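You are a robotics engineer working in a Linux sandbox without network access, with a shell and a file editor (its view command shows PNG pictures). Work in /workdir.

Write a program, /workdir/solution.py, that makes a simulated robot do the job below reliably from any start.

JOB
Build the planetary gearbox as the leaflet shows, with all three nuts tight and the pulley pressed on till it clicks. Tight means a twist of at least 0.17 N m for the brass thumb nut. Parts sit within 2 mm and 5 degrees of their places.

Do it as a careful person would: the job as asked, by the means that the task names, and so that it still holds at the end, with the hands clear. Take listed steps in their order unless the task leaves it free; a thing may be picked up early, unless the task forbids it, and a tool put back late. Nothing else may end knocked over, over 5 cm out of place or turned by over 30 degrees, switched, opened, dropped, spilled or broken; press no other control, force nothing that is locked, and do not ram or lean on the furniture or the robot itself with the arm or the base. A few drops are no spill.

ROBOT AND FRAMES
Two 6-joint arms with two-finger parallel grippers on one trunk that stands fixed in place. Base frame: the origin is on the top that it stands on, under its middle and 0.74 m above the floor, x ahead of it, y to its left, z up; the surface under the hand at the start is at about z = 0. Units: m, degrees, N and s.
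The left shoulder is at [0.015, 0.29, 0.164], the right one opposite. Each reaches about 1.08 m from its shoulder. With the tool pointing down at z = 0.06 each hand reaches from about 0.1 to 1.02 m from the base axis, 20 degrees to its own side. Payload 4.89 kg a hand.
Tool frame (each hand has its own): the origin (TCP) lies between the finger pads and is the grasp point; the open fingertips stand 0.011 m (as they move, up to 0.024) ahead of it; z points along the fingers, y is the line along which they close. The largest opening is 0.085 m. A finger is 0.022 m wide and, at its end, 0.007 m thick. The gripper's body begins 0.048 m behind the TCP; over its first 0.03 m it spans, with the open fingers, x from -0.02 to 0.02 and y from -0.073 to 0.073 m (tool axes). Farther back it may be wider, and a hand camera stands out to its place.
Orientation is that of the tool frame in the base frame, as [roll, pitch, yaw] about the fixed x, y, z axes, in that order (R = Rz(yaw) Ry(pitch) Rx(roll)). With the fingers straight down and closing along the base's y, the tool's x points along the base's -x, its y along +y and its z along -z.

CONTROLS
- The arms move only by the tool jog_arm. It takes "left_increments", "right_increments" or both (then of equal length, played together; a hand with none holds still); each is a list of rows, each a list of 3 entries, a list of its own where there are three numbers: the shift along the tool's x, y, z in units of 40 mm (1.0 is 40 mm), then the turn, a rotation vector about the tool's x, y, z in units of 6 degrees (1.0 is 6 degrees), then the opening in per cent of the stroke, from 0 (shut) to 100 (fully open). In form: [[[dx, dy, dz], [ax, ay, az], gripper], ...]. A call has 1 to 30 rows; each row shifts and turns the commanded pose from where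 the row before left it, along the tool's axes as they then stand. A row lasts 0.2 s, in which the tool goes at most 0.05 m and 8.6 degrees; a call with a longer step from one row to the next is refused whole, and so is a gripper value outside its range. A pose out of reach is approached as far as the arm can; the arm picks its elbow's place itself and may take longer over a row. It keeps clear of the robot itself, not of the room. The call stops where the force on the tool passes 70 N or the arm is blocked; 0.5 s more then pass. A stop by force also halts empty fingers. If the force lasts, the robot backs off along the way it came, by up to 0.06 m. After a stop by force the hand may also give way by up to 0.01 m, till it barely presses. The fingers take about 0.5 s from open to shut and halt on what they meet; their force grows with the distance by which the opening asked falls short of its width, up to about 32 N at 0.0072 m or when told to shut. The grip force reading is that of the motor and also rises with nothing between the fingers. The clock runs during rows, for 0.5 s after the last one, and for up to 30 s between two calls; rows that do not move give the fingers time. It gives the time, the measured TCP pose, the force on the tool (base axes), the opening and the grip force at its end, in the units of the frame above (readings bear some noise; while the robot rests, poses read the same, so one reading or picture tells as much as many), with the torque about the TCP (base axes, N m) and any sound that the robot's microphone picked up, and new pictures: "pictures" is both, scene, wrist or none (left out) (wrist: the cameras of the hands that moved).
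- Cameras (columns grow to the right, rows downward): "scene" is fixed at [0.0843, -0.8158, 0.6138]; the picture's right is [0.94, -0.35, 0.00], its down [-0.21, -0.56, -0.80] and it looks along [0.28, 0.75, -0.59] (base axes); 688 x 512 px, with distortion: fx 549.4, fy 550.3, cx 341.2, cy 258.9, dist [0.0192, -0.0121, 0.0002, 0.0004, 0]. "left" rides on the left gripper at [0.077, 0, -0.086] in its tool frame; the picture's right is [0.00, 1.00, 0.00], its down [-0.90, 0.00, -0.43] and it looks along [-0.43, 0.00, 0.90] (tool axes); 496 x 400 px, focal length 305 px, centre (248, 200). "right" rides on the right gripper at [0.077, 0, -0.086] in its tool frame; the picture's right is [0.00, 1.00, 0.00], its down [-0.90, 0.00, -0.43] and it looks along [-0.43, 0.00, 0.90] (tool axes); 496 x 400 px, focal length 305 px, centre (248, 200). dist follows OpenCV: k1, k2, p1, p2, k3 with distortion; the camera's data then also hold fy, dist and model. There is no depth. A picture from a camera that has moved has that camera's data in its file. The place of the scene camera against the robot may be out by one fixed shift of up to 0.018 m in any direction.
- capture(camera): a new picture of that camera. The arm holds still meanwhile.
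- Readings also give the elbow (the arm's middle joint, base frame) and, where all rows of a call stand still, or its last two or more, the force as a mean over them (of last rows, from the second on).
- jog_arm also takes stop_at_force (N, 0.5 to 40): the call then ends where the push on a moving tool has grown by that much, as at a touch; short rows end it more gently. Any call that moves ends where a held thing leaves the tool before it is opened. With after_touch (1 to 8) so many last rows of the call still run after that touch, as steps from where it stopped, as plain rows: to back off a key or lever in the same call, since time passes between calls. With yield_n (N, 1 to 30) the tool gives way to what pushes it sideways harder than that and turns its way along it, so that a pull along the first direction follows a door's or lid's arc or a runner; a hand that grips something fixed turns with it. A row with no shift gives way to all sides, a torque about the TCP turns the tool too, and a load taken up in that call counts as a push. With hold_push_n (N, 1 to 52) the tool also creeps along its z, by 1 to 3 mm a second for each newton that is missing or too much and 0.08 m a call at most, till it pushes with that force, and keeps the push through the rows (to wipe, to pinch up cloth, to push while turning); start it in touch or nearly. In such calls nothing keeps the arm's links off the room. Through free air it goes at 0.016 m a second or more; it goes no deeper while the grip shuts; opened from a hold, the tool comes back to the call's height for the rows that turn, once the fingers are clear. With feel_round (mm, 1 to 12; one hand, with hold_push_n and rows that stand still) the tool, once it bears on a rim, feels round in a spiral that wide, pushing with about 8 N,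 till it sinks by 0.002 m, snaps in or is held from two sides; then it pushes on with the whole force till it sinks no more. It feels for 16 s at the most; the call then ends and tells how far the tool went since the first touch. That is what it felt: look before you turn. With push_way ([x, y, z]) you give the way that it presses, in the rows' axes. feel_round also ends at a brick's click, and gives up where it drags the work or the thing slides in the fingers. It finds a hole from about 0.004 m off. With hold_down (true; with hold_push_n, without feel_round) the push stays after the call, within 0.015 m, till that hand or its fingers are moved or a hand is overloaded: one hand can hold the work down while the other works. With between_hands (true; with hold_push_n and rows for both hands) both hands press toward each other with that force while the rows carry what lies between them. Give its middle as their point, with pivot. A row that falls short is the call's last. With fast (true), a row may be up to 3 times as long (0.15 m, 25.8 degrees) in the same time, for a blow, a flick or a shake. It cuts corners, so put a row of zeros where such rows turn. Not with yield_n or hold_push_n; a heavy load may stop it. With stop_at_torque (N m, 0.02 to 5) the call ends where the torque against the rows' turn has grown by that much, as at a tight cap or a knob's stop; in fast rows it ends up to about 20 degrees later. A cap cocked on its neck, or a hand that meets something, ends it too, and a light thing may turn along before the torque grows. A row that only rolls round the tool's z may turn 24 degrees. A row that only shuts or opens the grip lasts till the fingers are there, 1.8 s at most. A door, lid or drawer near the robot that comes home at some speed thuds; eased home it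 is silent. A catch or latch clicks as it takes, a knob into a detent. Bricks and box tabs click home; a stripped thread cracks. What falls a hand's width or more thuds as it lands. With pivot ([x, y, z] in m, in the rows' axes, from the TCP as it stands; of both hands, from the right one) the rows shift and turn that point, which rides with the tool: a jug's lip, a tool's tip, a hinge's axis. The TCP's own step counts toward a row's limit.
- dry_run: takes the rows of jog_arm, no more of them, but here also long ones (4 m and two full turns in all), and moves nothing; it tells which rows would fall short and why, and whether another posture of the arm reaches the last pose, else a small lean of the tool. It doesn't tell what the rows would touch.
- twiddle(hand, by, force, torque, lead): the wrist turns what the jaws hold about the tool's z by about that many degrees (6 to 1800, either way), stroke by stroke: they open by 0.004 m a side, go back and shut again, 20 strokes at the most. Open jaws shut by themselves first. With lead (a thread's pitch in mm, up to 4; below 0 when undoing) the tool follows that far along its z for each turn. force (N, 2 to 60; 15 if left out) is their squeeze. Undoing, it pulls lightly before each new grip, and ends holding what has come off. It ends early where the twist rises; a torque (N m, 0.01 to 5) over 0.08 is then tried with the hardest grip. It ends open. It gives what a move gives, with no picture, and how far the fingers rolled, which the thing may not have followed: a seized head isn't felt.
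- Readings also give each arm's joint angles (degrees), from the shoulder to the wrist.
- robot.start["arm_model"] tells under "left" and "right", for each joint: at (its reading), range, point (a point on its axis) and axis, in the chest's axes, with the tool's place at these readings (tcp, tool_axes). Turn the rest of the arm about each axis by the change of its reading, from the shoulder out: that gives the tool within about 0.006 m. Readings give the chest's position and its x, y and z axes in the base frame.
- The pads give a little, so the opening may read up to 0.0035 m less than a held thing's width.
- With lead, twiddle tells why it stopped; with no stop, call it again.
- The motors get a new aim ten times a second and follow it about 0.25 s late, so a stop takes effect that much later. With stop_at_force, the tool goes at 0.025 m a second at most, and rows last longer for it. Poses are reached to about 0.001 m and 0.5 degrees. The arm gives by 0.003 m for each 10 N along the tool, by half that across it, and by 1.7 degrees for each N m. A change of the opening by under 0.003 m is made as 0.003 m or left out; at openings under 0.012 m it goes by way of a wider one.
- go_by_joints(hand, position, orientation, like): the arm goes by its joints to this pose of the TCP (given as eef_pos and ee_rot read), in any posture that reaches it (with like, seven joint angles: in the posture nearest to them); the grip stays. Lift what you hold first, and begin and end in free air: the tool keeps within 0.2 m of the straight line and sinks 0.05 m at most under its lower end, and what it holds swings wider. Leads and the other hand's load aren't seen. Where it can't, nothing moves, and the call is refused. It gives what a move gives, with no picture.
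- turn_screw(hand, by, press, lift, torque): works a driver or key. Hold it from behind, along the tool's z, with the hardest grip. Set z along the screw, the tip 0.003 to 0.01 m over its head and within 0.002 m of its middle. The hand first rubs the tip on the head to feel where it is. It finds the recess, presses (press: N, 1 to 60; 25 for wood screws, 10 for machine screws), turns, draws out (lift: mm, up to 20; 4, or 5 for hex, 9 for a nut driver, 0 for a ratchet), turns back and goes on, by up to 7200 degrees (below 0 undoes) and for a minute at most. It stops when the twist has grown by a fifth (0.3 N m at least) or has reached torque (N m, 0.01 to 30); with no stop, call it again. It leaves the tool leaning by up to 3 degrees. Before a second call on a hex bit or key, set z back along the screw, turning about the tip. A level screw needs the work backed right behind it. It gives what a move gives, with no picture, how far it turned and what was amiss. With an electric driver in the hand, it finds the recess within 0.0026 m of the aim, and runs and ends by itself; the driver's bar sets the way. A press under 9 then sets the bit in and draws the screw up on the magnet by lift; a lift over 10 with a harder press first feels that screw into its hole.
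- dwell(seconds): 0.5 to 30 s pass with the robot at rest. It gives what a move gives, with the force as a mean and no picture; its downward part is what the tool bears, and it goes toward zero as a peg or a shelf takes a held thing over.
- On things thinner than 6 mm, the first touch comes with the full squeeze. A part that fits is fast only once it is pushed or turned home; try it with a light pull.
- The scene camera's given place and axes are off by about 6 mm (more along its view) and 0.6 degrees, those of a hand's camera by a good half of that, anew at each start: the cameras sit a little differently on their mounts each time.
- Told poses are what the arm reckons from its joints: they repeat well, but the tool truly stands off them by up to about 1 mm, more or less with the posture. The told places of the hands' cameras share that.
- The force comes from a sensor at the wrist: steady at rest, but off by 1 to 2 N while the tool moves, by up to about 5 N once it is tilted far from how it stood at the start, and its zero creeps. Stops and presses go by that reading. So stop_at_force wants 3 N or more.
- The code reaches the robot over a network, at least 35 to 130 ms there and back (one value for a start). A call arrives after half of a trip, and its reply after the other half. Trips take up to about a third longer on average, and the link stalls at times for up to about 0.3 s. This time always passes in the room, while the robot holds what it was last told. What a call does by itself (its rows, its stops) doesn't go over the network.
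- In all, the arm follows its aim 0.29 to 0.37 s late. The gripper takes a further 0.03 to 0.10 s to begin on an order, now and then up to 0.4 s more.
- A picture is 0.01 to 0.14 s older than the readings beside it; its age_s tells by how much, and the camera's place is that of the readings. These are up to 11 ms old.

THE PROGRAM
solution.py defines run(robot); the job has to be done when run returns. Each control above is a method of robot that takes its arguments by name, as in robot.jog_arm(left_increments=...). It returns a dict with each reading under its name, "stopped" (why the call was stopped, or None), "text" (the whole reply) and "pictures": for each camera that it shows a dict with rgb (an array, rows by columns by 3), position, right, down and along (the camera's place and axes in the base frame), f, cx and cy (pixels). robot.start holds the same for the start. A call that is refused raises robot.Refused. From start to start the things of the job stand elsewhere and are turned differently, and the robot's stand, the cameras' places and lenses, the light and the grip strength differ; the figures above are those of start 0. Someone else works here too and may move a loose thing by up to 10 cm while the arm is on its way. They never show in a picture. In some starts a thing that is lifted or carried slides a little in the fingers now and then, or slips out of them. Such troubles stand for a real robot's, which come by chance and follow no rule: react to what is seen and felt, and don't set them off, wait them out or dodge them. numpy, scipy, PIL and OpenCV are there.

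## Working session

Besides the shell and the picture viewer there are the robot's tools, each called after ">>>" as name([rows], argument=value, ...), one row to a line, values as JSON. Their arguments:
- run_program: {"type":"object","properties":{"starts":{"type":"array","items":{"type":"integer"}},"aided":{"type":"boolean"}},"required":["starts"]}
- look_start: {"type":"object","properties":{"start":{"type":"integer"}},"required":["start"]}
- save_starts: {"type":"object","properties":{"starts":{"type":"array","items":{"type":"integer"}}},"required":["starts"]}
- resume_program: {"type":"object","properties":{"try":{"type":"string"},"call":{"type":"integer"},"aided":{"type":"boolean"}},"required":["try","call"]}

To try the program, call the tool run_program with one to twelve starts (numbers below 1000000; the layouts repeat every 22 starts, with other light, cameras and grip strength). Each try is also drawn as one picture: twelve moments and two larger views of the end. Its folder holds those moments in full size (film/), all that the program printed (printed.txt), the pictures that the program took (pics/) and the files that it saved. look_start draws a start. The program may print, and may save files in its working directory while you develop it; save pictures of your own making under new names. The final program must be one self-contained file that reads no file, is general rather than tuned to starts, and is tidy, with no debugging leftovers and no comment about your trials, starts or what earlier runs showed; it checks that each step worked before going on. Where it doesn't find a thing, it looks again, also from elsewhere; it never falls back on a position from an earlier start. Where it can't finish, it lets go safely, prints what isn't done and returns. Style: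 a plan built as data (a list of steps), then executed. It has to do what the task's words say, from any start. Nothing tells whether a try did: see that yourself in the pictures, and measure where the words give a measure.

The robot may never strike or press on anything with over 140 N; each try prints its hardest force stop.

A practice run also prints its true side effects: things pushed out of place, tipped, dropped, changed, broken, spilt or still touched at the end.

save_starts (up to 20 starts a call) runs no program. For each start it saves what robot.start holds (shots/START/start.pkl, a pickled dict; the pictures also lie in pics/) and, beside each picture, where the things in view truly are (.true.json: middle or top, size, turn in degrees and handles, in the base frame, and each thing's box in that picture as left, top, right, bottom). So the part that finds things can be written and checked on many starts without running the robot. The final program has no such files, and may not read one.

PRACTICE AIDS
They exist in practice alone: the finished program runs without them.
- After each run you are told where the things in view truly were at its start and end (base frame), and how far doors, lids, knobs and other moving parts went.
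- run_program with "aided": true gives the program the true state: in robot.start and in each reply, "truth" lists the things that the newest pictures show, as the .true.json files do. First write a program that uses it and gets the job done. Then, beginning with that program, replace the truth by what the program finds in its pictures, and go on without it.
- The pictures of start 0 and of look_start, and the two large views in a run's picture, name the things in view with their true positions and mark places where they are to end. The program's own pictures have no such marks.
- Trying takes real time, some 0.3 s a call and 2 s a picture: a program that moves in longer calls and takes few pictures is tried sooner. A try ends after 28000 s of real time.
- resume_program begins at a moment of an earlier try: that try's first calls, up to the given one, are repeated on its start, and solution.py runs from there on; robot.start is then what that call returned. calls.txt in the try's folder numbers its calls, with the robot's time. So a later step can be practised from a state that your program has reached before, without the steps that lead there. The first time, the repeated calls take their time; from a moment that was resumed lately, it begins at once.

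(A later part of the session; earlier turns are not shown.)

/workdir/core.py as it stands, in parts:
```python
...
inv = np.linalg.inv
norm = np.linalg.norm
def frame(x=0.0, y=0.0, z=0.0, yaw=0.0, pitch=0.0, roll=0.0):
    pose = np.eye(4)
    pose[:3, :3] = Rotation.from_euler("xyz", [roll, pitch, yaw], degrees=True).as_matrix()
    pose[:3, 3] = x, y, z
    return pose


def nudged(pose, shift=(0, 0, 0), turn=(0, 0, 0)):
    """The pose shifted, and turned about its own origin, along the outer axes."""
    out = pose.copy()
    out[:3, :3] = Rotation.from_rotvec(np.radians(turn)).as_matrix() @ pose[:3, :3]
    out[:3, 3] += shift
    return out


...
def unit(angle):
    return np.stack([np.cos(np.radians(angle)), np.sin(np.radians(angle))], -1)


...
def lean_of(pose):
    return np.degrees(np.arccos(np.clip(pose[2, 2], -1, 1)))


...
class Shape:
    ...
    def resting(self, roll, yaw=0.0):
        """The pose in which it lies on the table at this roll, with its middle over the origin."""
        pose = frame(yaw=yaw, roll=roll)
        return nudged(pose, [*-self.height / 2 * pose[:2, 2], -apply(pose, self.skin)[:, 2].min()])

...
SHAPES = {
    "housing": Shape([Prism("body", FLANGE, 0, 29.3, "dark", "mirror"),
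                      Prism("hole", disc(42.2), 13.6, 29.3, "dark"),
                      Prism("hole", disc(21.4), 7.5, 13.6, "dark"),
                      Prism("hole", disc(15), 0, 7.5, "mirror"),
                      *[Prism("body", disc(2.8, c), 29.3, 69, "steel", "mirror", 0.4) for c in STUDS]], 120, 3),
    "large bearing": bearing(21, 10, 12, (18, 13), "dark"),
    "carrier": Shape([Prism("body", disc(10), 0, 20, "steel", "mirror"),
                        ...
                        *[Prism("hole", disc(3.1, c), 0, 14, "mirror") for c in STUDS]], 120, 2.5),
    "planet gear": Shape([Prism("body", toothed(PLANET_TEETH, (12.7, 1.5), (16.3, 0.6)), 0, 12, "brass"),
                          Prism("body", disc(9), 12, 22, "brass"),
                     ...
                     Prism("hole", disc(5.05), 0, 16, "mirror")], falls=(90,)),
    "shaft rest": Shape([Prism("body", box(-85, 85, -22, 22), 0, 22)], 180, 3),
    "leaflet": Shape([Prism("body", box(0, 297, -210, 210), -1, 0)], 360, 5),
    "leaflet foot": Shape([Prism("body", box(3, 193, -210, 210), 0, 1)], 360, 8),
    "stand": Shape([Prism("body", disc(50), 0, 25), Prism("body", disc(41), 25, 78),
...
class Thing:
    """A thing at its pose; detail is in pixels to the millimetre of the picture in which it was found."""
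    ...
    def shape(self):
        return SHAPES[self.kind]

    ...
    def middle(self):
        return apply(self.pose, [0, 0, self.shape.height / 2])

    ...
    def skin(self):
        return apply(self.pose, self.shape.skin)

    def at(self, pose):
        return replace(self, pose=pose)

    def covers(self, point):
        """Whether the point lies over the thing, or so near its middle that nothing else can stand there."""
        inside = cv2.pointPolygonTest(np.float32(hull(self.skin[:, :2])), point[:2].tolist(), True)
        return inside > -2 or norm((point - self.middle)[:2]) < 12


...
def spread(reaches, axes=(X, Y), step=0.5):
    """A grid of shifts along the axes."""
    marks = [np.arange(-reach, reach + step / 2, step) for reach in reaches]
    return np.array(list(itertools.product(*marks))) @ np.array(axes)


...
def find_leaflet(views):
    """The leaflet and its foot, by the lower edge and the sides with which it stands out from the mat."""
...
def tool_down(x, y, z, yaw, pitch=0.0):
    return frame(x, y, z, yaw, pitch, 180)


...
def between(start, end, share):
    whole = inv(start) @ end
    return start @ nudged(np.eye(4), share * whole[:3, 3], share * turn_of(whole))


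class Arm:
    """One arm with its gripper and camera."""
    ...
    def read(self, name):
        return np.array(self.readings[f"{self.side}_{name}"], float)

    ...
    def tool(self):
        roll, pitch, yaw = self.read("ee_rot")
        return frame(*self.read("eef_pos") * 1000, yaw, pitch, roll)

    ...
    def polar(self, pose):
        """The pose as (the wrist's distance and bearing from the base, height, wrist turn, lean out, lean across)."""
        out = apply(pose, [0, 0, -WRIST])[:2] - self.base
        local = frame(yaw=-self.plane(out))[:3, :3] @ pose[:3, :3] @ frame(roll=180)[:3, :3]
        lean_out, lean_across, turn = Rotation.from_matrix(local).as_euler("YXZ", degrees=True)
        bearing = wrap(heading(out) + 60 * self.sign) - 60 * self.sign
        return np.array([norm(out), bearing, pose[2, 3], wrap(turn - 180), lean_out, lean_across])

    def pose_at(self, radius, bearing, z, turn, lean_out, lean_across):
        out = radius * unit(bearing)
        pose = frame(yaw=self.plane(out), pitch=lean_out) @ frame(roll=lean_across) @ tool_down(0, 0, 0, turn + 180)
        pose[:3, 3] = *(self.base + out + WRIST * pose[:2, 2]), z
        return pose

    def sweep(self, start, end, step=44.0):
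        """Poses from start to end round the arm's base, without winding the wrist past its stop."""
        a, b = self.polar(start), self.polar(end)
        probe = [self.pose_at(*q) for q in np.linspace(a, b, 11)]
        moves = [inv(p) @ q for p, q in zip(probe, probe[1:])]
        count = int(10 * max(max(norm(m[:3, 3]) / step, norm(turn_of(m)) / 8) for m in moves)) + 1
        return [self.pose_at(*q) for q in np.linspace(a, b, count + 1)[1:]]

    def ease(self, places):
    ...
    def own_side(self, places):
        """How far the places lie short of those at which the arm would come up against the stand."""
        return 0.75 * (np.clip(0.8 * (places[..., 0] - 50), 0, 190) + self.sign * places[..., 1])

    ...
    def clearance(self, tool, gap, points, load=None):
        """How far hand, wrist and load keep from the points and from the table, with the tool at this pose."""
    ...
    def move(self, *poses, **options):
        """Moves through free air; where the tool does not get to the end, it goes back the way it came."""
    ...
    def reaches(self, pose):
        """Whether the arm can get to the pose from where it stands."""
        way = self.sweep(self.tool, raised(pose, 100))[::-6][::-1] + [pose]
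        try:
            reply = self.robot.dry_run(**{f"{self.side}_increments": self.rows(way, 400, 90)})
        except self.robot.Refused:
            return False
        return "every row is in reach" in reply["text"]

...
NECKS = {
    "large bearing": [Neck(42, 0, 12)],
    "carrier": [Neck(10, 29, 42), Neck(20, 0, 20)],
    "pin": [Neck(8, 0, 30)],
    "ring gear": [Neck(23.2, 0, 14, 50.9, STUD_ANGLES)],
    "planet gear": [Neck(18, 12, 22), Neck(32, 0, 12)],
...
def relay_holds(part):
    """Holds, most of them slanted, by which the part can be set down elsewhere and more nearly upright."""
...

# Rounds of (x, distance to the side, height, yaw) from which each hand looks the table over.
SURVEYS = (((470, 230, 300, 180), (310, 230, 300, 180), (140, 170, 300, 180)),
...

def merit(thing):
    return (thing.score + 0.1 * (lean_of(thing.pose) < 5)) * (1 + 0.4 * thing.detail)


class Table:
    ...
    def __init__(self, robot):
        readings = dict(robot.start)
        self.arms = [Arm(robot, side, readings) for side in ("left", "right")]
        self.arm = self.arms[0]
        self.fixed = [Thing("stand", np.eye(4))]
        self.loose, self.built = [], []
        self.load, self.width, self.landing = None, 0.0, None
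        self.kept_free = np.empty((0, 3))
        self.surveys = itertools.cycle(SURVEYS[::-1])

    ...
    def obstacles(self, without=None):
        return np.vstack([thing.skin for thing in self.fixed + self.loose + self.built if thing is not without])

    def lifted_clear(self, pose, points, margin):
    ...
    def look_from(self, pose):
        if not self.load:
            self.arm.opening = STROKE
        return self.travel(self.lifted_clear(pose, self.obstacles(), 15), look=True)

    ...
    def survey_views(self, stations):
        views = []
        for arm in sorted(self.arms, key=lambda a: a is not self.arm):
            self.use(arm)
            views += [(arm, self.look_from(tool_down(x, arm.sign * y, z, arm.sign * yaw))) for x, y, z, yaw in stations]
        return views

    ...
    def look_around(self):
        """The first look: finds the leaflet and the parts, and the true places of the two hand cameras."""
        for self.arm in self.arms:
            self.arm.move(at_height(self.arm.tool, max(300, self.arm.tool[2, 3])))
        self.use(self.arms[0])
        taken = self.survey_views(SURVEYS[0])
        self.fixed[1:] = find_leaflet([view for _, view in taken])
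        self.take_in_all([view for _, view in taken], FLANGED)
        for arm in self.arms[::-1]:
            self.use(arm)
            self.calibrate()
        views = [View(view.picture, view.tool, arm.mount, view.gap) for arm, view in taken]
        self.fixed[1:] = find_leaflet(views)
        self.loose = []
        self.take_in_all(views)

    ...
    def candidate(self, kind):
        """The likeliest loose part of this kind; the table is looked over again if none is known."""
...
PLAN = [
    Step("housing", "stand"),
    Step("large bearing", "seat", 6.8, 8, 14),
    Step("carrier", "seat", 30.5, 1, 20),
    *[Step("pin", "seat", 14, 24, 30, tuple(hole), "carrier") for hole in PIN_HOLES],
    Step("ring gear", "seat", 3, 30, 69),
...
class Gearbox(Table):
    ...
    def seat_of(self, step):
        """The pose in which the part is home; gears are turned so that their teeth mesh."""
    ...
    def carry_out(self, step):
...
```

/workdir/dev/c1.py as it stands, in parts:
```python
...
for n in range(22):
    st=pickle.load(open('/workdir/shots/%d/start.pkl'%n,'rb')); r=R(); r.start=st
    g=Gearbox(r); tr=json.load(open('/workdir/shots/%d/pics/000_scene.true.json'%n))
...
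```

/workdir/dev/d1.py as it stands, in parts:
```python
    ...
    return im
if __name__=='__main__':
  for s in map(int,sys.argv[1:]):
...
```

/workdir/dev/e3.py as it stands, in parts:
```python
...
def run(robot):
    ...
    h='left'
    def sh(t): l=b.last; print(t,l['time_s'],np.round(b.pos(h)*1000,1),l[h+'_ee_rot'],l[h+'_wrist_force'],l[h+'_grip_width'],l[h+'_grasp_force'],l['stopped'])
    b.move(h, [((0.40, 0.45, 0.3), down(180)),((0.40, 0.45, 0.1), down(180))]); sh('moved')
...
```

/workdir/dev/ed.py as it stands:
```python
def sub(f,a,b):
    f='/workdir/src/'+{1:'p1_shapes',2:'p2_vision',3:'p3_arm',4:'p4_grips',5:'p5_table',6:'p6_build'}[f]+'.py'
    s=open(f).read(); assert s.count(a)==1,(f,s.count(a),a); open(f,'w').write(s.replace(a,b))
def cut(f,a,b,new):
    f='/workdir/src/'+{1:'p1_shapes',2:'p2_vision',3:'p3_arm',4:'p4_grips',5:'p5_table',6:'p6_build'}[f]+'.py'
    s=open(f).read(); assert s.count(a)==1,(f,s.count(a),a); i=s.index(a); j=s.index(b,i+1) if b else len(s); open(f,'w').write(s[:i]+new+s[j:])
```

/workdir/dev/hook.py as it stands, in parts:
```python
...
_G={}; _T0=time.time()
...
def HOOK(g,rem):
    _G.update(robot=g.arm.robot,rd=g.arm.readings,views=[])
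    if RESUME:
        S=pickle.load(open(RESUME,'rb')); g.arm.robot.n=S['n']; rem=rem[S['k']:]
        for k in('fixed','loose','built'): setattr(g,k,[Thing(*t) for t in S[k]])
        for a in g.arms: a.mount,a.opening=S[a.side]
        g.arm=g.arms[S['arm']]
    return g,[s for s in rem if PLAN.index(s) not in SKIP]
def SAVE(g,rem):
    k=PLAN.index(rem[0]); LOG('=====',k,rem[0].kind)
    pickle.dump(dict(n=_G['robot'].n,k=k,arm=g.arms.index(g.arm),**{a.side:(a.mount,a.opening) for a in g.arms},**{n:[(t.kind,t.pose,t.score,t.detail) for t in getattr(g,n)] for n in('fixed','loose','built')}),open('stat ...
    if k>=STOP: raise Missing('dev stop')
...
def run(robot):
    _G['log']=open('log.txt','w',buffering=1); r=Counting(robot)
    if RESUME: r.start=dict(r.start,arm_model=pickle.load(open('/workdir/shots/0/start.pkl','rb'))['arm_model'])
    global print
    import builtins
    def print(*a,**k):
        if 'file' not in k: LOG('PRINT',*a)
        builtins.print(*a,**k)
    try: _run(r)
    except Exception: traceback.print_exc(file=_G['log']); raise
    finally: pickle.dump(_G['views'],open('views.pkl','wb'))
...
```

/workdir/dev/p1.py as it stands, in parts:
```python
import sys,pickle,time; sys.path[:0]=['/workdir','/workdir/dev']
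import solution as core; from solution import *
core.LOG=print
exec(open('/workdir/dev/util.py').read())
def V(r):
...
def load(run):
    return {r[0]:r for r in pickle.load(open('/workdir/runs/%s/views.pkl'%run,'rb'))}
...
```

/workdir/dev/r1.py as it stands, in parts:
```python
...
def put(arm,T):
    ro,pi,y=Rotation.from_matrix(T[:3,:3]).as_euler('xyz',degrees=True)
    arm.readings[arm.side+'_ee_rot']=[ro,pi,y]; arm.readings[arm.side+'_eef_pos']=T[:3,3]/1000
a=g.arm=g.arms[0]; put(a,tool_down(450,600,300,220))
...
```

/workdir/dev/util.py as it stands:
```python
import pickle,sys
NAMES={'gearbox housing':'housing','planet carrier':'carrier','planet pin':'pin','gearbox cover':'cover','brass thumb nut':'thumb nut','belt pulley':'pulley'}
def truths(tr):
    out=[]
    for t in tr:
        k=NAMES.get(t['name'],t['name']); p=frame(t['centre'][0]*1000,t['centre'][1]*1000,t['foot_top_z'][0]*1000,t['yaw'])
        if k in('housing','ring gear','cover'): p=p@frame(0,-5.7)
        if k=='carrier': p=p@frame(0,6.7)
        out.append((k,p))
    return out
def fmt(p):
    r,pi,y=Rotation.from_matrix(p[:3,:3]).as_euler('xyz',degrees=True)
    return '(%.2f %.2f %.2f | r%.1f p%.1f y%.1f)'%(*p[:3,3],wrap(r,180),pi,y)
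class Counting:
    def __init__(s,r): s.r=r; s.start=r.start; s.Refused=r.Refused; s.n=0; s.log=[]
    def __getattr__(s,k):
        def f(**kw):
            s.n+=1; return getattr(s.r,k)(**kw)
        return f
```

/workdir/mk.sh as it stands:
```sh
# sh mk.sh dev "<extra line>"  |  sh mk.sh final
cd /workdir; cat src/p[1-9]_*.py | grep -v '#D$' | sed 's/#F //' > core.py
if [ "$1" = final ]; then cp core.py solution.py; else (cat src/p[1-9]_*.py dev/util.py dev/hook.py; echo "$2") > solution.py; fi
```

```bash
cd /workdir/dev; python3 - <<'E'
from ed import *
sub(3,'''        """Poses from start to end round the arm's base, without winding the wrist past its stop."""''',
'''        """Poses from start to end round the arm's base, without swinging out far or winding the wrist past its stop."""''')
sub(3,'''        return [self.pose_at(*q) for q in np.linspace(a, b, count + 1)[1:]]
''','''        poses, farthest = [self.pose_at(*q) for q in np.linspace(a, b, count + 1)[1:]], max(start[0, 3], end[0, 3], 420)
        return [nudged(pose, min(farthest - pose[0, 3], 0) * X) for pose in poses]
''')
sub(5,'''        self.kept_free = np.empty((0, 3))
        self.surveys''','''        self.wall = self.kept_free = np.empty((0, 3))
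        self.surveys''')
sub(5,'''        return np.vstack([thing.skin for thing in self.fixed + self.loose + self.built if thing is not without])
''','''        things = self.fixed + self.loose + self.built
        return np.vstack([self.wall] + [thing.skin for thing in things if thing is not without])
''')
sub(5,'''        self.fixed[1:] = find_leaflet(views)
''','''        self.fixed[1:] = find_leaflet(views)
        self.wall = spread((700, 250), (Y, Z), 30) + [self.fixed[-1].skin[:, 0].max() + 10, 0, 250]
''')
cut(5,'# Rounds of (x, distance','\n\ndef merit','''# Rounds of (x, distance to the side, height, yaw, pitch) from which each hand looks the table over.
SURVEYS = (((470, 230, 300, 180, 0), (310, 230, 300, 180, 0), (170, 170, 300, 180, 0), (180, 150, 270, 180, -25)),
           ((520, 400, 300, 150, 0), (330, 400, 240, 100, 0), (440, 110, 290, 180, 0), (300, 110, 230, 200, 0),
            (170, 130, 230, 130, -15)))
''')
sub(5,'''            views += [(arm, self.look_from(tool_down(x, arm.sign * y, z, arm.sign * yaw))) for x, y, z, yaw in stations]
''','''            views += [(arm, self.look_from(tool_down(x, arm.sign * y, z, arm.sign * yaw, pitch)))
                      for x, y, z, yaw, pitch in stations]
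''')
E
python3 - <<'E'
s=open('hook.py').read()
s=s.replace("        g.arm=g.arms[S['arm']]\n","        g.arm=g.arms[S['arm']]; g.wall=S.get('wall',g.wall)\n").replace("dict(n=_G['robot'].n,k=k,","dict(n=_G['robot'].n,k=k,wall=g.wall,")
open('hook.py','w').write(s)
E
cat > reh.py <<'E'
# offline rehearsal of the planning with perfect sight: python reh.py [layouts] [-d seed] (seed: parts moved / toppled)
import sys; sys.path[:0]=['/workdir','/workdir/dev']
import core, pickle, glob, re, time, os
from core import *
exec(open('/workdir/dev/util.py').read())
LAY=pickle.load(open('/workdir/dev/layouts.pkl','rb'))
EXTRA={0:(592,-62,0,310,170),1:(581,130,2,310,220),2:(602,-84,0,310,170),3:(614,-10,1,310,170),4:(614,5,0,310,220),5:(606,97,2,310,270),6:(536,118,-1,260,270),7:(610,-11,-1,310,170),8:(608,-26,3.5,310,170),9:(606,-55,0,310,170),10:(609,75,-3,310,270),11:(571,-38,0,260,220),12:(602,-15,-5,310,220),13:(602,-40,0,310,170),14:(613,123,-1,310,270),15:(618,76,1,310,220),16:(604,56,-5,310,220),17:(608,61,-4,310,270),18:(610,0,0,310,220),19:(570,0,0,260,270),20:(562,64,-2,260,220),21:(538,108,0,260,320)}
PUL={2:(460,-149),8:(462,-240),13:(168,-193),15:(265,39),16:(441,-80),17:(422,-24),18:(200,-200)}
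MORE={12:[('large bearing',130,220),('carrier',400,170)],19:[('carrier',130,310)],20:[('pin',440,200),('pin',200,100),('planet gear',400,350)]}
class Rob:
    class Refused(Exception): pass
    def dry_run(s,**k): return dict(text='every row is in reach')
def put(arm,T):
    ro,pi,y=Rotation.from_matrix(T[:3,:3]).as_euler('xyz',degrees=True)
    arm.readings[arm.side+'_ee_rot']=[ro,pi,y]; arm.readings[arm.side+'_eef_pos']=T[:3,3]/1000
G=None; NOTE=[]; CHECK=False
def jog(self,*poses,**o):
    if self.opening>0: self.readings[self.side+'_grip_width']=self.opening/1000
    if CHECK and len(poses)>2:
        pts=G.obstacles(); way=[self.tool,*poses]
        worst=min(self.clearance(between(a,b,s),self.gap,pts,G.load)[0] for a,b in zip(way[1:],way[2:]) for s in (.5,1))
        rad=min(self.polar(p)[0] for p in way); own=min(self.own_side(p[:3,3]) for p in way); top=max(p[2,3] for p in way)
        if worst<2 or rad<240 or own<-15 or top>380: NOTE.append('<path %.0f r%.0f o%.0f z%.0f>'%(worst,rad,own,top))
    if poses: put(self,poses[-1])
    if self.opening==0: self.readings[self.side+'_grip_width']=getattr(G,'want',0)/1000
    return dict(stopped=None)
Arm.jog=jog; Arm.look=lambda s,*p,**o:(s.move(*p),None)[1]
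class Reh(Gearbox):
    def inspect(s,hold):
        part=hold.part
        s.look_from(s.station(hold) if hasattr(s,'station') else nudged(hold.tool, part.middle - hold.tool[:3, 3]) @ frame(-25, 0, -85 - part.shape.radius / 2))
        return min(s.loose,key=lambda t:norm(t.middle-part.middle))
    def pick(s,part,hold):
        s.want=hold.width; NOTE.append(s.arm.side[0]+('' if hold.landing is None else '~%d'%round(180-lean_of(hold.tool)))+('' if part.kind==s.now else '(%s)'%part.kind)); super().pick(part,hold)
    def held_in(s,v): return True
    def measure(s,v): return True
    def confirm(s,p): s.built.append(p); return True
    def push_home(s,step,home):
        put(s.arm,home); a=s.arm.clearance(home,s.width+7,np.vstack([t.skin for t in s.fixed+s.loose]))[0]
        if a<3: NOTE.append('<seat %.0f>'%a)
        return True
    run_down=push_home
    def press(s,step): return True
    def survey_views(s,st): return []
    def take_in_all(s,*a): pass
core.relocate=lambda t,*a:t
core.print=lambda *a:NOTE.append('[%s]'%a[0][:50]) if not NOTE or a[0][:50] not in NOTE[-1] else None
def world(n):
    global G
    r=Rob(); r.start=pickle.load(open('/workdir/shots/%d/start.pkl'%n,'rb')); G=g=Reh(r)
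    lx,ly,lw,rx,ry=EXTRA[n]; foot=frame(lx,ly,0,lw)@frame(-96.5)
    g.fixed+=[Thing('leaflet',foot@frame(pitch=-63)),Thing('leaflet foot',foot)]
    g.wall = spread((700, 250), (Y, Z), 30) + [g.fixed[-1].skin[:, 0].max() + 10, 0, 250]
    for t,(k,p) in zip(LAY[n],truths(LAY[n])):
        if k in NECKS or k=='housing':
            if t['tilt']>5: p=nudged(SHAPES[k].resting(-57,t['yaw']),[*p[:2,3],0])
            g.loose.append(Thing(k,p,.7))
    if n in PUL: g.loose.append(Thing('pulley',frame(*PUL[n]),.7))
    g.loose+=[Thing(k,frame(x,y),.7) for k,x,y in MORE.get(n,[])]+[Thing('shaft rest',frame(rx,ry,0,90),.8)]
    for a in g.arms: put(a,tool_down(450,a.sign*600,300,180+a.sign*40))
    return g
def disturb(g,kind,rng,topple):
    t=g.candidate(kind)
    if kind=='housing': return
    pts=g.obstacles(t); tree=cKDTree(pts[pts[:,2]<70,:2])
    for _ in range(200):
        sh=t.shape; roll=rng.choice(sh.falls) if topple and sh.falls else 0
        c=t.middle[:2]+rng.uniform(20,100)*unit(rng.uniform(0,360)); u=t.at(nudged(sh.resting(roll,rng.uniform(0,360)),[*c,0]))
        if tree.query(u.skin[:,:2])[0].min()>4 and not any(o.covers(u.middle) for o in g.loose+g.built+g.fixed[2:] if o is not t) and c[0]>0 and min(norm(c-a.base) for a in g.arms)>130:
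            t.pose=u.pose; NOTE.append('{%d,%d r%d}'%(*c,roll)); return
def play(n,seed=None,topple=False):
    g=world(n); out=[]; rng=np.random.default_rng([n,seed or 0])
    for k,step in enumerate(PLAN[:-1]):
        NOTE.clear(); g.now=step.kind
        if seed is not None: disturb(g,step.kind,rng,topple)
        try: g.carry_out(step); ok=True
        except Missing as e:
            ok=False; t=g.candidate(step.kind); NOTE.append('FAIL@%d,%d'%tuple(t.middle[:2])); g.load=None
            pickle.dump((n,k,[[(x.kind,x.pose,x.score) for x in L] for L in (g.fixed,g.loose,g.built)]),open('/workdir/v/fail_%d_%s_%d.pkl'%(n,seed,k),'wb'))
            g.loose.remove(t); g.built.append(Thing(step.kind,g.seat_of(step)))
        s=''.join(NOTE)
        if seed is None and len(s)>1 or not ok or '<' in s: out.append('%d:%s'%(k,s))
    return ' '.join(out)
if __name__=='__main__':
    a=sys.argv[1:]; seed=None; top='-t' in a; CHECK='-c' in a; a=[x for x in a if x not in('-t','-c')]
    if '-d' in a: i=a.index('-d'); seed=int(a[i+1]); del a[i:i+2]
    for n in map(int,a) if a else range(22):
        t=time.time(); s=play(n,seed,top); print(n,s,'(%.0fs)'%(time.time()-t),flush=True)
E
cd ..; sh mk.sh dev ""; cd dev; (OMP_NUM_THREADS=1 OPENBLAS_NUM_THREADS=1 timeout 550 python3 reh.py -c 0 1 2 3 4 5 6 7 8 9 10 > ../v/r0.txt 2>&1 & OMP_NUM_THREADS=1 OPENBLAS_NUM_THREADS=1 timeout 550 python3 reh.py -c 11 12 13 14 15 16 17 18 19 20 21 > ../v/r1.txt 2>&1; wait); cat ../v/r0.txt ../v/r1.txt | cut -c1-600
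```

```text
0 2:l~25l<path 0 r562 o122 z140> 10:l<path 0 r562 o75 z137> 12:r~25r~25r (14s)
1 2:l~25l<path 0 r461 o109 z140> 10:l<path 0 r402 o164 z137> 11:r~25r (15s)
2 2:l<path 0 r508 o61 z140> 3:l~25l 10:r<path 0 r455 o100 z137> 11:r~25r 13:r~25r (14s)
3 1:l~25l 2:l~0l<path 0 r524 o116 z140> 9:l~25l 10:l<path 0 r523 o116 z137> 11:r~25r 12:r~25r (17s)
4 2:l<path 0 r450 o181 z140> 3:l~35l~25l 10:r~25r<path 0 r536 o104 z137> 12:r~25r (15s)
5 2:l~25l<path 0 r502 o81 z140> 9:l~25l 10:r~25r<path 1 r499 o143 z137> (18s)
6 1:l~25l 2:l~25l<path 0 r504 o105 z140> 3:l~25l 7:l~25l 10:l<path 0 r504 o133 z137> 15:r~35r (20s)
7 1:l~25l 2:l<path 0 r506 o105 z140> 3:l~25l 10:r<path 1 r492 o104 z137> 14:r~35r (14s)
8 0:l~0(carrier)l~0(pin)l 2:l<path 0 r335 o135 z140> 10:l<path 0 r335 o173 z137> (19s)
9 2:l<path 0 r511 o65 z140> 10:r~25r<path 1 r453 o167 z137> 14:r~25r 15:r~35r (13s)
10 2:l~25l<path 0 r464 o117 z140> 4:l~25l 8:l~25l 10:r<path 1 r540 o108 z137> (17s)
11 2:l~25l<path 0 r461 o99 z140> 5:l~35l 10:r<path 0 r478 o56 z137> 11:r~25r 16:r~25r (20s)
12 1:l~25l 2:l<path 0 r437 o86 z140> 10:r<path 1 r477 o33 z137> 15:r~25r (11s)
13 1:l~35l 2:l<path 0 r486 o13 z140> 10:r~25r<path 0 r382 o117 z137> 12:r~25r 16:r~25r (14s)
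14 2:l<path 0 r424 o126 z140> 5:l~25l 9:l~25l 10:l<path 0 r424 o126 z137> 12:r~25r 13:r~25r (14s)
15 2:l<path 0 r508 o21 z140> 5:l~25r 10:r<path 1 r365 o132 z137> 15:r~25r (19s)
16 1:l~25l 2:l<path 0 r513 o121 z140> 5:l~25l 8:l~25l~25l 10:l<path 0 r513 o169 z137> 12:<path 19 r367 o45 z401>r<path 8 r342 o45 z401> 13:r~25r (21s)
17 2:<path 17 r352 o53 z380>l<path 11 r328 o53 z380><path 0 r416 o137 z140> 10:l<path 1 r416 o101 z137> 15:r~25r (10s)
18 2:l<path 0 r497 o72 z140> 7:l~25l 10:r~25r<path 1 r461 o151 z137> (15s)
19 1:l~25l 2:l~35l<path 0 r410 o108 z140> 4:l~25l 10:l<path 0 r410 o83 z137> 11:r~25r (19s)
20 2:l~25l<path 0 r455 o138 z140> 10:r<path 2 r470 o118 z137> 11:r~25r 12:r~25r (17s)
21 1:l~25l 2:l<path 0 r346 o205 z140> 7:l<path 2 r481 o427 z353> 9:l~35l 10:l<path 0 r346 o201 z137> 11:r~25r (15s)
```

```bash
cd /workdir/dev; export OMP_NUM_THREADS=1 OPENBLAS_NUM_THREADS=1; (timeout 570 python3 reh.py -d 1 > ../v/r0.txt 2>&1 & timeout 570 python3 reh.py -d 2 -t > ../v/r1.txt 2>&1; wait); cat ../v/r0.txt ../v/r1.txt | sed -E 's/\[[a-z ]*: the /[/g' | cut -c1-420
```

```text
0  (23s)
1  (13s)
2  (10s)
3  (12s)
4  (13s)
5  (15s)
6  (18s)
7  (17s)
8  (18s)
9  (16s)
10 5:{341,224 r0}[pin cannot be gripped where it lies; tryi]FAIL@341,224 (27s)
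11  (21s)
12  (12s)
13  (14s)
14  (13s)
15 15:{75,-14 r0}[small bearing cannot be gripped]FAIL@75,-14 (61s)
16  (17s)
17  (10s)
18  (10s)
19  (16s)
20  (14s)
21  (16s)
Traceback (most recent call last):
  File "/workdir/dev/reh.py", line 88, in <module>
    t=time.time(); s=play(n,seed,top); print(n,s,'(%.0fs)'%(time.time()-t),flush=True)
                     ~~~~^^^^^^^^^^^^
  File "/workdir/dev/reh.py", line 75, in play
    if seed is not None: disturb(g,step.kind,rng,topple)
                         ~~~~~~~^^^^^^^^^^^^^^^^^^^^^^^^
  File "/workdir/dev/reh.py", line 63, in disturb
    t=g.candidate(kind)
  File "/workdir/core.py", line 1104, in candidate
    raise Missing(f"no {kind} is to be seen")
core.Missing: no pin is to be seen
```

```bash
cd /workdir/dev; python3 - <<'E'
s=open('reh.py').read()
s=s.replace("ok=False; t=g.candidate(step.kind);","ok=False\n            if g.load: g.loose.append(g.load.at(g.arm.tool@g.load.pose)); NOTE.append('HELD')\n            t=g.loose[-1] if g.load else g.candidate(step.kind);")
open('reh.py','w').write(s)
E
export OMP_NUM_THREADS=1 OPENBLAS_NUM_THREADS=1; (timeout 570 python3 reh.py -d 2 -t 0 1 2 3 4 5 6 7 8 9 10 > ../v/r0.txt 2>&1 & timeout 570 python3 reh.py -d 2 -t 11 12 13 14 15 16 17 18 19 20 21 > ../v/r1.txt 2>&1; wait); cat ../v/r0.txt ../v/r1.txt | sed -E 's/\[[a-z ]*: the /[/g' | cut -c1-620
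```

```text
0 4:{250,-83 r90}l~35[pin: there is no free spot for the pin; trying aga]HELDFAIL@381,272 8:{268,255 r90}l~0l~0l~0l~0l~30[planet gear: there is no free spot for the planet ]HELDFAIL@430,220 13:{330,-414 r90}r~30[thumb nut: there is no free spot for the thumb nut]HELDFAIL@215,-410 14:{298,-366 r180}r~60r~30[thumb nut: there is no free spot for the thumb nut]HELDFAIL@330,-340 (37s)
1 5:{350,-70 r90}l~35[pin: there is no free spot for the pin; trying aga]HELDFAIL@350,-70 9:{438,330 r90}l~0l~30[planet gear: there is no free spot for the planet ]HELDFAIL@390,320 13:{356,-25 r48}[thumb nut cannot be gripped where i]FAIL@356,-25 14:{456,-150 r90}r~30[thumb nut: there is no free spot for the thumb nut]HELDFAIL@456,-150 15:{426,-293 r90}r~35[small bearing: there is no free spot for the small]HELDFAIL@426,-293 (70s)
2 1:{161,33 r90}l~45[large bearing: there is no free spot for the large]HELDFAIL@161,33 4:{431,-41 r90}l~35[pin: there is no free spot for the pin; trying aga]HELDFAIL@173,195 8:{407,273 r90}r~0r~30[planet gear: there is no free spot for the planet ]HELDFAIL@409,-60 13:{230,-186 r90}r~30[thumb nut: there is no free spot for the thumb nut]HELDFAIL@230,-186 15:{280,-141 r90}l~35[small bearing: there is no free spot for the small]HELDFAIL@280,-141 (58s)
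3 5:{426,-33 r90}l~30[pin: there is no free spot for the pin; trying aga]HELDFAIL@426,-33 8:{201,412 r180}l~0l~45l~30[planet gear: there is no free spot for the planet ]HELDFAIL@430,260 10:{424,126 r100}l~40[sun gear: there is no free spot for the sun gear; ]HELDFAIL@424,126 15:{150,-82 r90}l~35[small bearing: there is no free spot for the small]HELDFAIL@150,-82 (46s)
4 9:{427,200 r180}l~45l~30[planet gear: there is no free spot for the planet ]HELDFAIL@450,240 15:{200,-56 r90}r~30[small bearing: there is no free spot for the small]HELDFAIL@200,-56 (33s)
5 8:{172,224 r180}l~45l~45l~30[planet gear: there is no free spot for the planet ]HELDFAIL@389,240 13:{287,108 r48}r~60r~30[thumb nut: there is no free spot for the thumb nut]HELDFAIL@309,-140 15:{410,-56 r90}[small bearing cannot be gripped]FAIL@410,-56 (95s)
6 1:{148,281 r90}[large bearing cannot be gripped]FAIL@148,281 5:{298,155 r90}l~35[pin: there is no free spot for the pin; trying aga]HELDFAIL@298,155 10:{240,115 r100}l~40[sun gear: there is no free spot for the sun gear; ]HELDFAIL@240,115 15:{134,-296 r90}r~35[small bearing: there is no free spot for the small]HELDFAIL@134,-296 16:{203,188 r90}l~30[pulley: there is no free spot for the pulley; tryi]HELDFAIL@203,188 (37s)
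7 1:{85,15 r90}[large bearing cannot be gripped]FAIL@85,15 4:{248,81 r90}l~35[pin: there is no free spot for the pin; trying aga]HELDFAIL@354,331 5:{220,166 r90}l~35[pin: there is no free spot for the pin; trying aga]HELDFAIL@220,166 9:{244,185 r90}l~30[planet gear: there is no free spot for the planet ]HELDFAIL@244,185 16:{149,-22 r90}r~30[pulley: there is no free spot for the pulley; tryi]HELDFAIL@149,-22 (35s)
8 5:{166,-5 r90}l~35[pin: there is no free spot for the pin; trying aga]HELDFAIL@166,-5 13:{367,-108 r180}l~30[thumb nut: there is no free spot for the thumb nut]HELDFAIL@208,-44 14:{356,-41 r180}l~60l~30[thumb nut: there is no free spot for the thumb nut]HELDFAIL@390,-19 15:{149,-194 r90}r~35[small bearing: there is no free spot for the small]HELDFAIL@149,-194 (69s)
9 1:{208,147 r90}l~30[large bearing: there is no free spot for the large]HELDFAIL@208,147 4:{422,293 r90}l~35[pin: there is no free spot for the pin; trying aga]HELDFAIL@250,128 5:{442,366 r90}l~35[pin: there is no free spot for the pin; trying aga]HELDFAIL@442,366 9:{202,-156 r180}r~35[planet gear: there is no free spot for the planet ]HELDFAIL@202,-156 14:{374,-350 r90}r~30[thumb nut: there is no free spot for the thumb nut]HELDFAIL@374,-350 15:{78,-215 r90}r~35[small bearing: there is no free spot for the small]HELDFAIL@78,-215 (36s)
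10 4:{257,184 r90}l~35[pin: there is no free spot for the pin; trying aga]HELDFAIL@312,162 9:{426,46 r90}l~30[planet gear: there is no free spot for the planet ]HELDFAIL@426,46 13:{473,105 r180}r~30[thumb nut: there is no free spot for the thumb nut]HELDFAIL@482,-177 14:{466,65 r180}r~60r~30[thumb nut: there is no free spot for the thumb nut]HELDFAIL@450,-20 16:{227,-65 r90}r~35[pulley: there is no free spot for the pulley; tryi]HELDFAIL@227,-65 (49s)
11 4:{21,-77 r90}l~30[pin: there is no free spot for the pin; trying aga]HELDFAIL@15,148 8:{431,123 r90}l~5l~0l~35[planet gear: there is no free spot for the planet ]HELDFAIL@150,160 14:{210,77 r180}r~60r~15[thumb nut: there is no free spot for the thumb nut]HELDFAIL@150,-40 15:{429,62 r90}r~35[small bearing: there is no free spot for the small]HELDFAIL@429,62 (56s)
12 4:{429,283 r90}l~30[pin: there is no free spot for the pin; trying aga]HELDFAIL@462,237 5:{399,266 r90}l~35[pin: there is no free spot for the pin; trying aga]HELDFAIL@399,266 8:{154,204 r90}r~35r~40[planet gear: there is no free spot for the planet ]HELDFAIL@290,-140 13:{439,61 r90}r~60r~30[thumb nut: there is no free spot for the thumb nut]HELDFAIL@150,-120 14:{438,-16 r180}r~60r~30[thumb nut: there is no free spot for the thumb nut]HELDFAIL@450,20 15:{162,-252 r90}r~35[small bearing: there is no free spot for the small]HELDFAIL@162,-252 (53s)
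13 8:{356,12 r180}r~40[planet gear: there is no free spot for the planet ]HELDFAIL@432,-11 13:{434,-433 r180}r~60r~60r~30[thumb nut: there is no free spot for the thumb nut]HELDFAIL@329,-360 (28s)
14 2:{434,123 r-143}l~30[carrier: there is no free spot for the carrier; tr]HELDFAIL@434,123 4:{165,217 r90}[pin cannot be gripped where it lies; tryi]FAIL@319,168 5:{186,183 r90}l~35[pin: there is no free spot for the pin; trying aga]HELDFAIL@186,183 8:{317,413 r180}l~35[planet gear: there is no free spot for the planet ]HELDFAIL@427,169 10:{157,180 r100}l~5l~0l~0l~0l~0l~0l~0l~0l~0l~0l~0l~0FAIL@210,160 13:{218,-210 r180}r~60r~60r~30[thumb nut: there is no free spot for the thumb nut]HELDFAIL@330,-240 14:{311,-139 r180}r~60r~30[thumb nut: there is no free spot for the thumb nut]HELDFAIL@349,-140 (66s)
15 1:{382,303 r90}l~35[large bearing: there is no free spot for the large]HELDFAIL@382,303 8:{197,87 r180}r~35[planet gear: there is no free spot for the planet ]HELDFAIL@363,1 9:{181,150 r90}l~5l~30[planet gear: there is no free spot for the planet ]HELDFAIL@210,119 10:{483,95 r100}l~0l~0l~0l~0l~0l~0l~0l~0l~0l~0l~0l~0FAIL@430,340 15:{1,-83 r90}r~10r~35[small bearing: there is no free spot for the small]HELDFAIL@170,60 (54s)
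16 1:{139,165 r90}l~40[large bearing: there is no free spot for the large]HELDFAIL@139,165 4:{175,193 r90}l~30[pin: there is no free spot for the pin; trying aga]HELDFAIL@186,87 5:{141,213 r90}l~35[pin: there is no free spot for the pin; trying aga]HELDFAIL@141,213 8:{403,344 r90}l~35[planet gear: there is no free spot for the planet ]HELDFAIL@381,266 13:{77,9 r180}[thumb nut cannot be gripped where i]FAIL@5,-63 14:{71,-11 r48}[thumb nut cannot be gripped where i]FAIL@71,-11 15:{294,-240 r90}r~35[small bearing: there is no free spot for the small]HELDFAIL@294,-240 16:{444,-44 r90}r~20r~0r~40[pulley: there is no f
17 2:{43,118 r-143}l~0l~0l~0l~0l~0l~0l~0l~0l~0l~0l~0l~0FAIL@150,-40 5:{479,7 r90}l~30[pin: there is no free spot for the pin; trying aga]HELDFAIL@479,7 14:{492,76 r90}[thumb nut cannot be gripped where i]FAIL@492,76 15:{153,-162 r90}r~35[small bearing: there is no free spot for the small]HELDFAIL@153,-162 (63s)
18 1:{157,101 r90}l~40[large bearing: there is no free spot for the large]HELDFAIL@157,101 5:{140,183 r90}l~35[pin: there is no free spot for the pin; trying aga]HELDFAIL@140,183 8:{140,117 r180}l~45l~5l~5l~5l~5l~5l~5l~5l~5l~5l~5l~5FAIL@170,40 9:{377,12 r90}l~30[planet gear: there is no free spot for the planet ]HELDFAIL@377,12 (67s)
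19 1:{183,237 r90}l~30[large bearing: there is no free spot for the large]HELDFAIL@183,237 4:{177,5 r90}[pin cannot be gripped where it lies; tryi]FAIL@177,5 5:{373,366 r90}l~35[pin: there is no free spot for the pin; trying aga]HELDFAIL@373,366 8:{378,58 r180}l~60l~45l~0l~30[planet gear: there is no free spot for the planet ]HELDFAIL@410,80 9:{196,243 r90}l~35[planet gear: there is no free spot for the planet ]HELDFAIL@196,243 10:{141,52 r100}l~0l~0l~0l~0r~40[sun gear: there is no free spot for the sun gear; ]HELDFAIL@229,-99 13:{419,-329 r180}r~30[thumb nut: there is no free spot for the thumb nut]HELDFAIL@159,
```

```bash
cd /workdir/dev; cat > r3.py <<'E'
from reh import *
g=world(1)
for kind,roll in (('pin',90),('thumb nut',90),('small bearing',90),('planet gear',90),('sun gear',100),('carrier',-143),('thumb nut',180),('planet gear',180),('thumb nut',48),('pulley',90),('large bearing',90),('carrier',-57)):
    t=Thing(kind,nudged(SHAPES[kind].resting(roll,20),[400,300,0])); a=g.arms[0]
    H=sorted(relay_holds(t),key=lambda h:h.cost); print(kind,roll,len(H))
    for h in H[:40]:
        held=inv(h.tool)@h.part.pose; best=-99
        for yaw in range(0,360,30):
            tool=frame(400,300,0,yaw)@h.landing@inv(held); best=max(best,a.clearance(tool,h.width+12,np.zeros((1,3)))[1])
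        ab=a.clearance(h.tool,h.width+14,np.zeros((1,3)))[1]
        if h is H[0] or h is H[1] or (best>.3 and ab>.3):
            print('   cost %.1f lean %.0f after %.0f (toolx z %.1f -> %.1f) goal %.0f above %.1f landing above %.1f'%(h.cost,180-lean_of(h.tool),180-lean_of(tool),h.tool[2,0],tool[2,0],lean_of(h.landing),ab,best))
            if best>.3 and ab>.3: break
E
python3 r3.py
```

```text
pin 90 128
   cost 22.0 lean 30 after 60 (toolx z 0.5 -> -0.9) goal 0 above 1.3 landing above -19.5
   cost 22.1 lean 35 after 55 (toolx z -0.6 -> 0.8) goal 0 above 1.3 landing above 4.8
thumb nut 90 96
   cost 19.5 lean 30 after 60 (toolx z -0.5 -> 0.9) goal 0 above 2.3 landing above 1.5
small bearing 90 128
   cost 19.6 lean 35 after 55 (toolx z -0.6 -> 0.8) goal 0 above 4.9 landing above 2.2
planet gear 90 112
   cost 18.8 lean 45 after 45 (toolx z -0.7 -> 0.7) goal 0 above 2.6 landing above 2.1
sun gear 100 58
   cost 20.3 lean 50 after 50 (toolx z -0.8 -> 0.8) goal 0 above -1.3 landing above 20.2
   cost 20.3 lean 50 after 50 (toolx z 0.8 -> -0.8) goal 0 above 1.4 landing above 17.5
carrier -143 64
   cost 37.2 lean 45 after 41 (toolx z -0.7 -> 0.7) goal 57 above 23.3 landing above 4.4
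thumb nut 180 240
   cost 53.5 lean 60 after 30 (toolx z 0.9 -> -0.5) goal 90 above 1.6 landing above 2.7
planet gear 180 288
   cost 48.7 lean 45 after 45 (toolx z -0.7 -> 0.7) goal 90 above 6.0 landing above 6.0
thumb nut 48 80
   cost 13.9 lean 25 after 23 (toolx z -0.4 -> 0.4) goal 0 above 2.1 landing above 2.2
pulley 90 128
   cost 18.8 lean 45 after 45 (toolx z -0.7 -> 0.7) goal 0 above 3.5 landing above 2.8
large bearing 90 128
   cost 18.8 lean 45 after 45 (toolx z -0.7 -> 0.7) goal 0 above 7.9 landing above 2.5
carrier -57 94
   cost 14.7 lean 30 after 27 (toolx z -0.5 -> 0.5) goal 0 above 14.5 landing above 31.3
```

```bash
cd /workdir; grep -A2 "SLIP" runs/*/log.txt | grep -E "SLIP|lies" | cut -c1-200; echo; grep -E "hold .* relay" runs/*/log.txt | grep -v -E "part \([^|]*\| r-?0\.[0-9] p-?0\.[0-9]" | cut -c1-220
```

```text
runs/015_start2/log.txt:[26 99s 143r] SLIP large bearing (308.32 50.19 85.20 | r0.1 p0.4 y49.9) gearbox [14. 80. 57.] ['stopped in row 11 (left hand): the held thing left the tool; the commanded pose 
runs/015_start2/log.txt-[27 103s 149r]   lies ([0.299, 0.045, 0.006], [0.0, 0.012], 48.0, 0)
runs/016_start6/log.txt:[62 176s 214r] SLIP carrier (200.59 34.21 63.60 | r0.2 p-0.1 y38.0) gearbox [-120.   47.   50.] ['stopped in row 6 (left hand): the held thing left the tool; the commanded pose
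runs/016_start6/log.txt-[63 180s 219r]   lies ([0.174, 0.063, 0.021], [0.0, 0.042], 159.0, 0)
runs/016_start6/log.txt:[106 267s 317r] SLIP pin (348.10 61.19 65.40 | r0.3 p-0.2 y11.1) gearbox [28. 74. 46.] ['stopped in row 9 (left hand): the held thing left the tool; the commanded pose is now t
runs/016_start6/log.txt-[107 270s 321r]   lies ([0.371, 0.092, 0.015], [0.0, 0.03], 28.0, 0)
runs/017_start15/log.txt:[83 223s 257r] SLIP pin (351.90 20.29 31.90 | r0.4 p0.2 y-28.9) gearbox [174.  94.  12.] ['stopped in row 13 (left hand): the held thing left the tool; the commanded pose is n
runs/017_start15/log.txt-[84 227s 262r]   lies ([0.388, 0.056, 0.015], [0.0, 0.03], -135.0, 0)
runs/017_start8/log.txt:[27 108s 123r] SLIP housing (144.74 222.71 64.60 | r-0.1 p-0.4 y92.2) gearbox [] ['stopped in row 5 (left hand): the held thing left the tool; the commanded pose is now the mea
runs/017_start8/log.txt-[28 111s 128r]   lies ([0.115, 0.22, 0.034], [0.0, 0.069], 90.0, 0)
runs/017_start8/log.txt:[36 127s 144r] SLIP housing (140.65 214.67 64.33 | r-0.1 p-0.3 y94.2) gearbox [] ['stopped in row 4 (left hand): the held thing left the tool; the commanded pose is now the mea
runs/017_start8/log.txt-[37 130s 149r]   lies ([0.107, 0.217, 0.034], [0.0, 0.069], 94.0, 0)
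runs/017_start8/log.txt:[45 147s 164r] SLIP housing (129.37 213.71 63.60 | r-0.1 p-0.4 y97.4) gearbox [] ['stopped in row 4 (left hand): the held thing left the tool; the commanded pose is now the mea
runs/017_start8/log.txt-[46 150s 170r]   lies ([0.095, 0.217, 0.034], [0.0, 0.069], 95.0, 0)
runs/017_start8/log.txt:[54 168s 186r] SLIP housing (117.28 212.70 63.74 | r0.3 p-0.6 y99.1) gearbox [] ['stopped in row 5 (left hand): the held thing left the tool; the commanded pose is now the meas
runs/017_start8/log.txt-[55 171s 190r]   lies ([0.086, 0.21, 0.034], [0.0, 0.069], 100.0, 0)
runs/017_start8/log.txt:[63 187s 207r] SLIP housing (110.79 205.35 63.72 | r0.2 p-0.1 y104.0) gearbox [] ['stopped in row 4 (left hand): the held thing left the tool; the commanded pose is now the mea
runs/017_start8/log.txt-[64 191s 212r]   lies ([0.07, 0.199, 0.034], [0.0, 0.069], 107.0, 0)
runs/017_start8/log.txt:[72 208s 230r] SLIP housing (121.12 141.31 48.26 | r-0.2 p-0.1 y106.6) gearbox [] ['stopped in row 8 (left hand): the held thing left the tool; the commanded pose is now the me
runs/017_start8/log.txt-[73 211s 236r]   lies ([0.095, 0.154, 0.034], [0.0, 0.069], 117.0, 0)
runs/017_start8/log.txt:[93 292s 317r] SLIP housing (132.65 126.08 63.64 | r0.1 p-0.2 y-0.5) gearbox [] ['stopped in row 5 (left hand): the held thing left the tool; the commanded pose is now the meas
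runs/017_start8/log.txt-[94 295s 322r]   lies ([0.112, 0.154, 0.034], [0.0, 0.069], 108.0, 0)
runs/017_start8/log.txt:[102 310s 336r] SLIP housing (147.27 127.67 63.82 | r-0.1 p-0.2 y111.0) gearbox [] ['stopped in row 5 (left hand): the held thing left the tool; the commanded pose is now the m
runs/017_start8/log.txt-[103 314s 340r]   lies ([0.121, 0.151, 0.034], [0.0, 0.069], 99.0, 0)
runs/017_start8/log.txt:[111 330s 355r] SLIP housing (163.82 116.39 72.28 | r0.0 p-0.1 y101.1) gearbox [] ['stopped in row 6 (left hand): the held thing left the tool; the commanded pose is now the me
runs/017_start8/log.txt-[112 333s 360r]   lies ([0.134, 0.119, 0.034], [0.0, 0.069], 105.0, 0)
runs/017_start8/log.txt:[120 349s 376r] SLIP housing (160.20 103.98 69.52 | r0.0 p0.1 y105.3) gearbox [] ['stopped in row 5 (left hand): the held thing left the tool; the commanded pose is now the mea
runs/017_start8/log.txt-[121 353s 380r]   lies ([0.13, 0.106, 0.034], [0.0, 0.069], 102.0, 0)
runs/017_start8/log.txt:[129 370s 394r] SLIP housing (154.86 93.60 72.24 | r0.1 p-0.2 y105.1) gearbox [] ['stopped in row 5 (left hand): the held thing left the tool; the commanded pose is now the mea
runs/017_start8/log.txt-[130 374s 400r]   lies ([0.122, 0.117, 0.034], [0.0, 0.069], 104.0, 0)
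runs/017_start8/log.txt:[138 390s 414r] SLIP housing (146.86 100.36 72.42 | r0.0 p-0.1 y106.6) gearbox [] ['stopped in row 5 (left hand): the held thing left the tool; the commanded pose is now the me
runs/017_start8/log.txt-[139 395s 418r]   lies ([0.114, 0.124, 0.034], [0.0, 0.069], 105.0, 0)

runs/013_start1/log.txt:[343 1089s] hold right (398.13 -14.45 31.21 | r0.0 p5.0 y148.3) 22 14 relay part (408.19 -20.67 4.77 | r48.0 p0.0 y-121.7)
```

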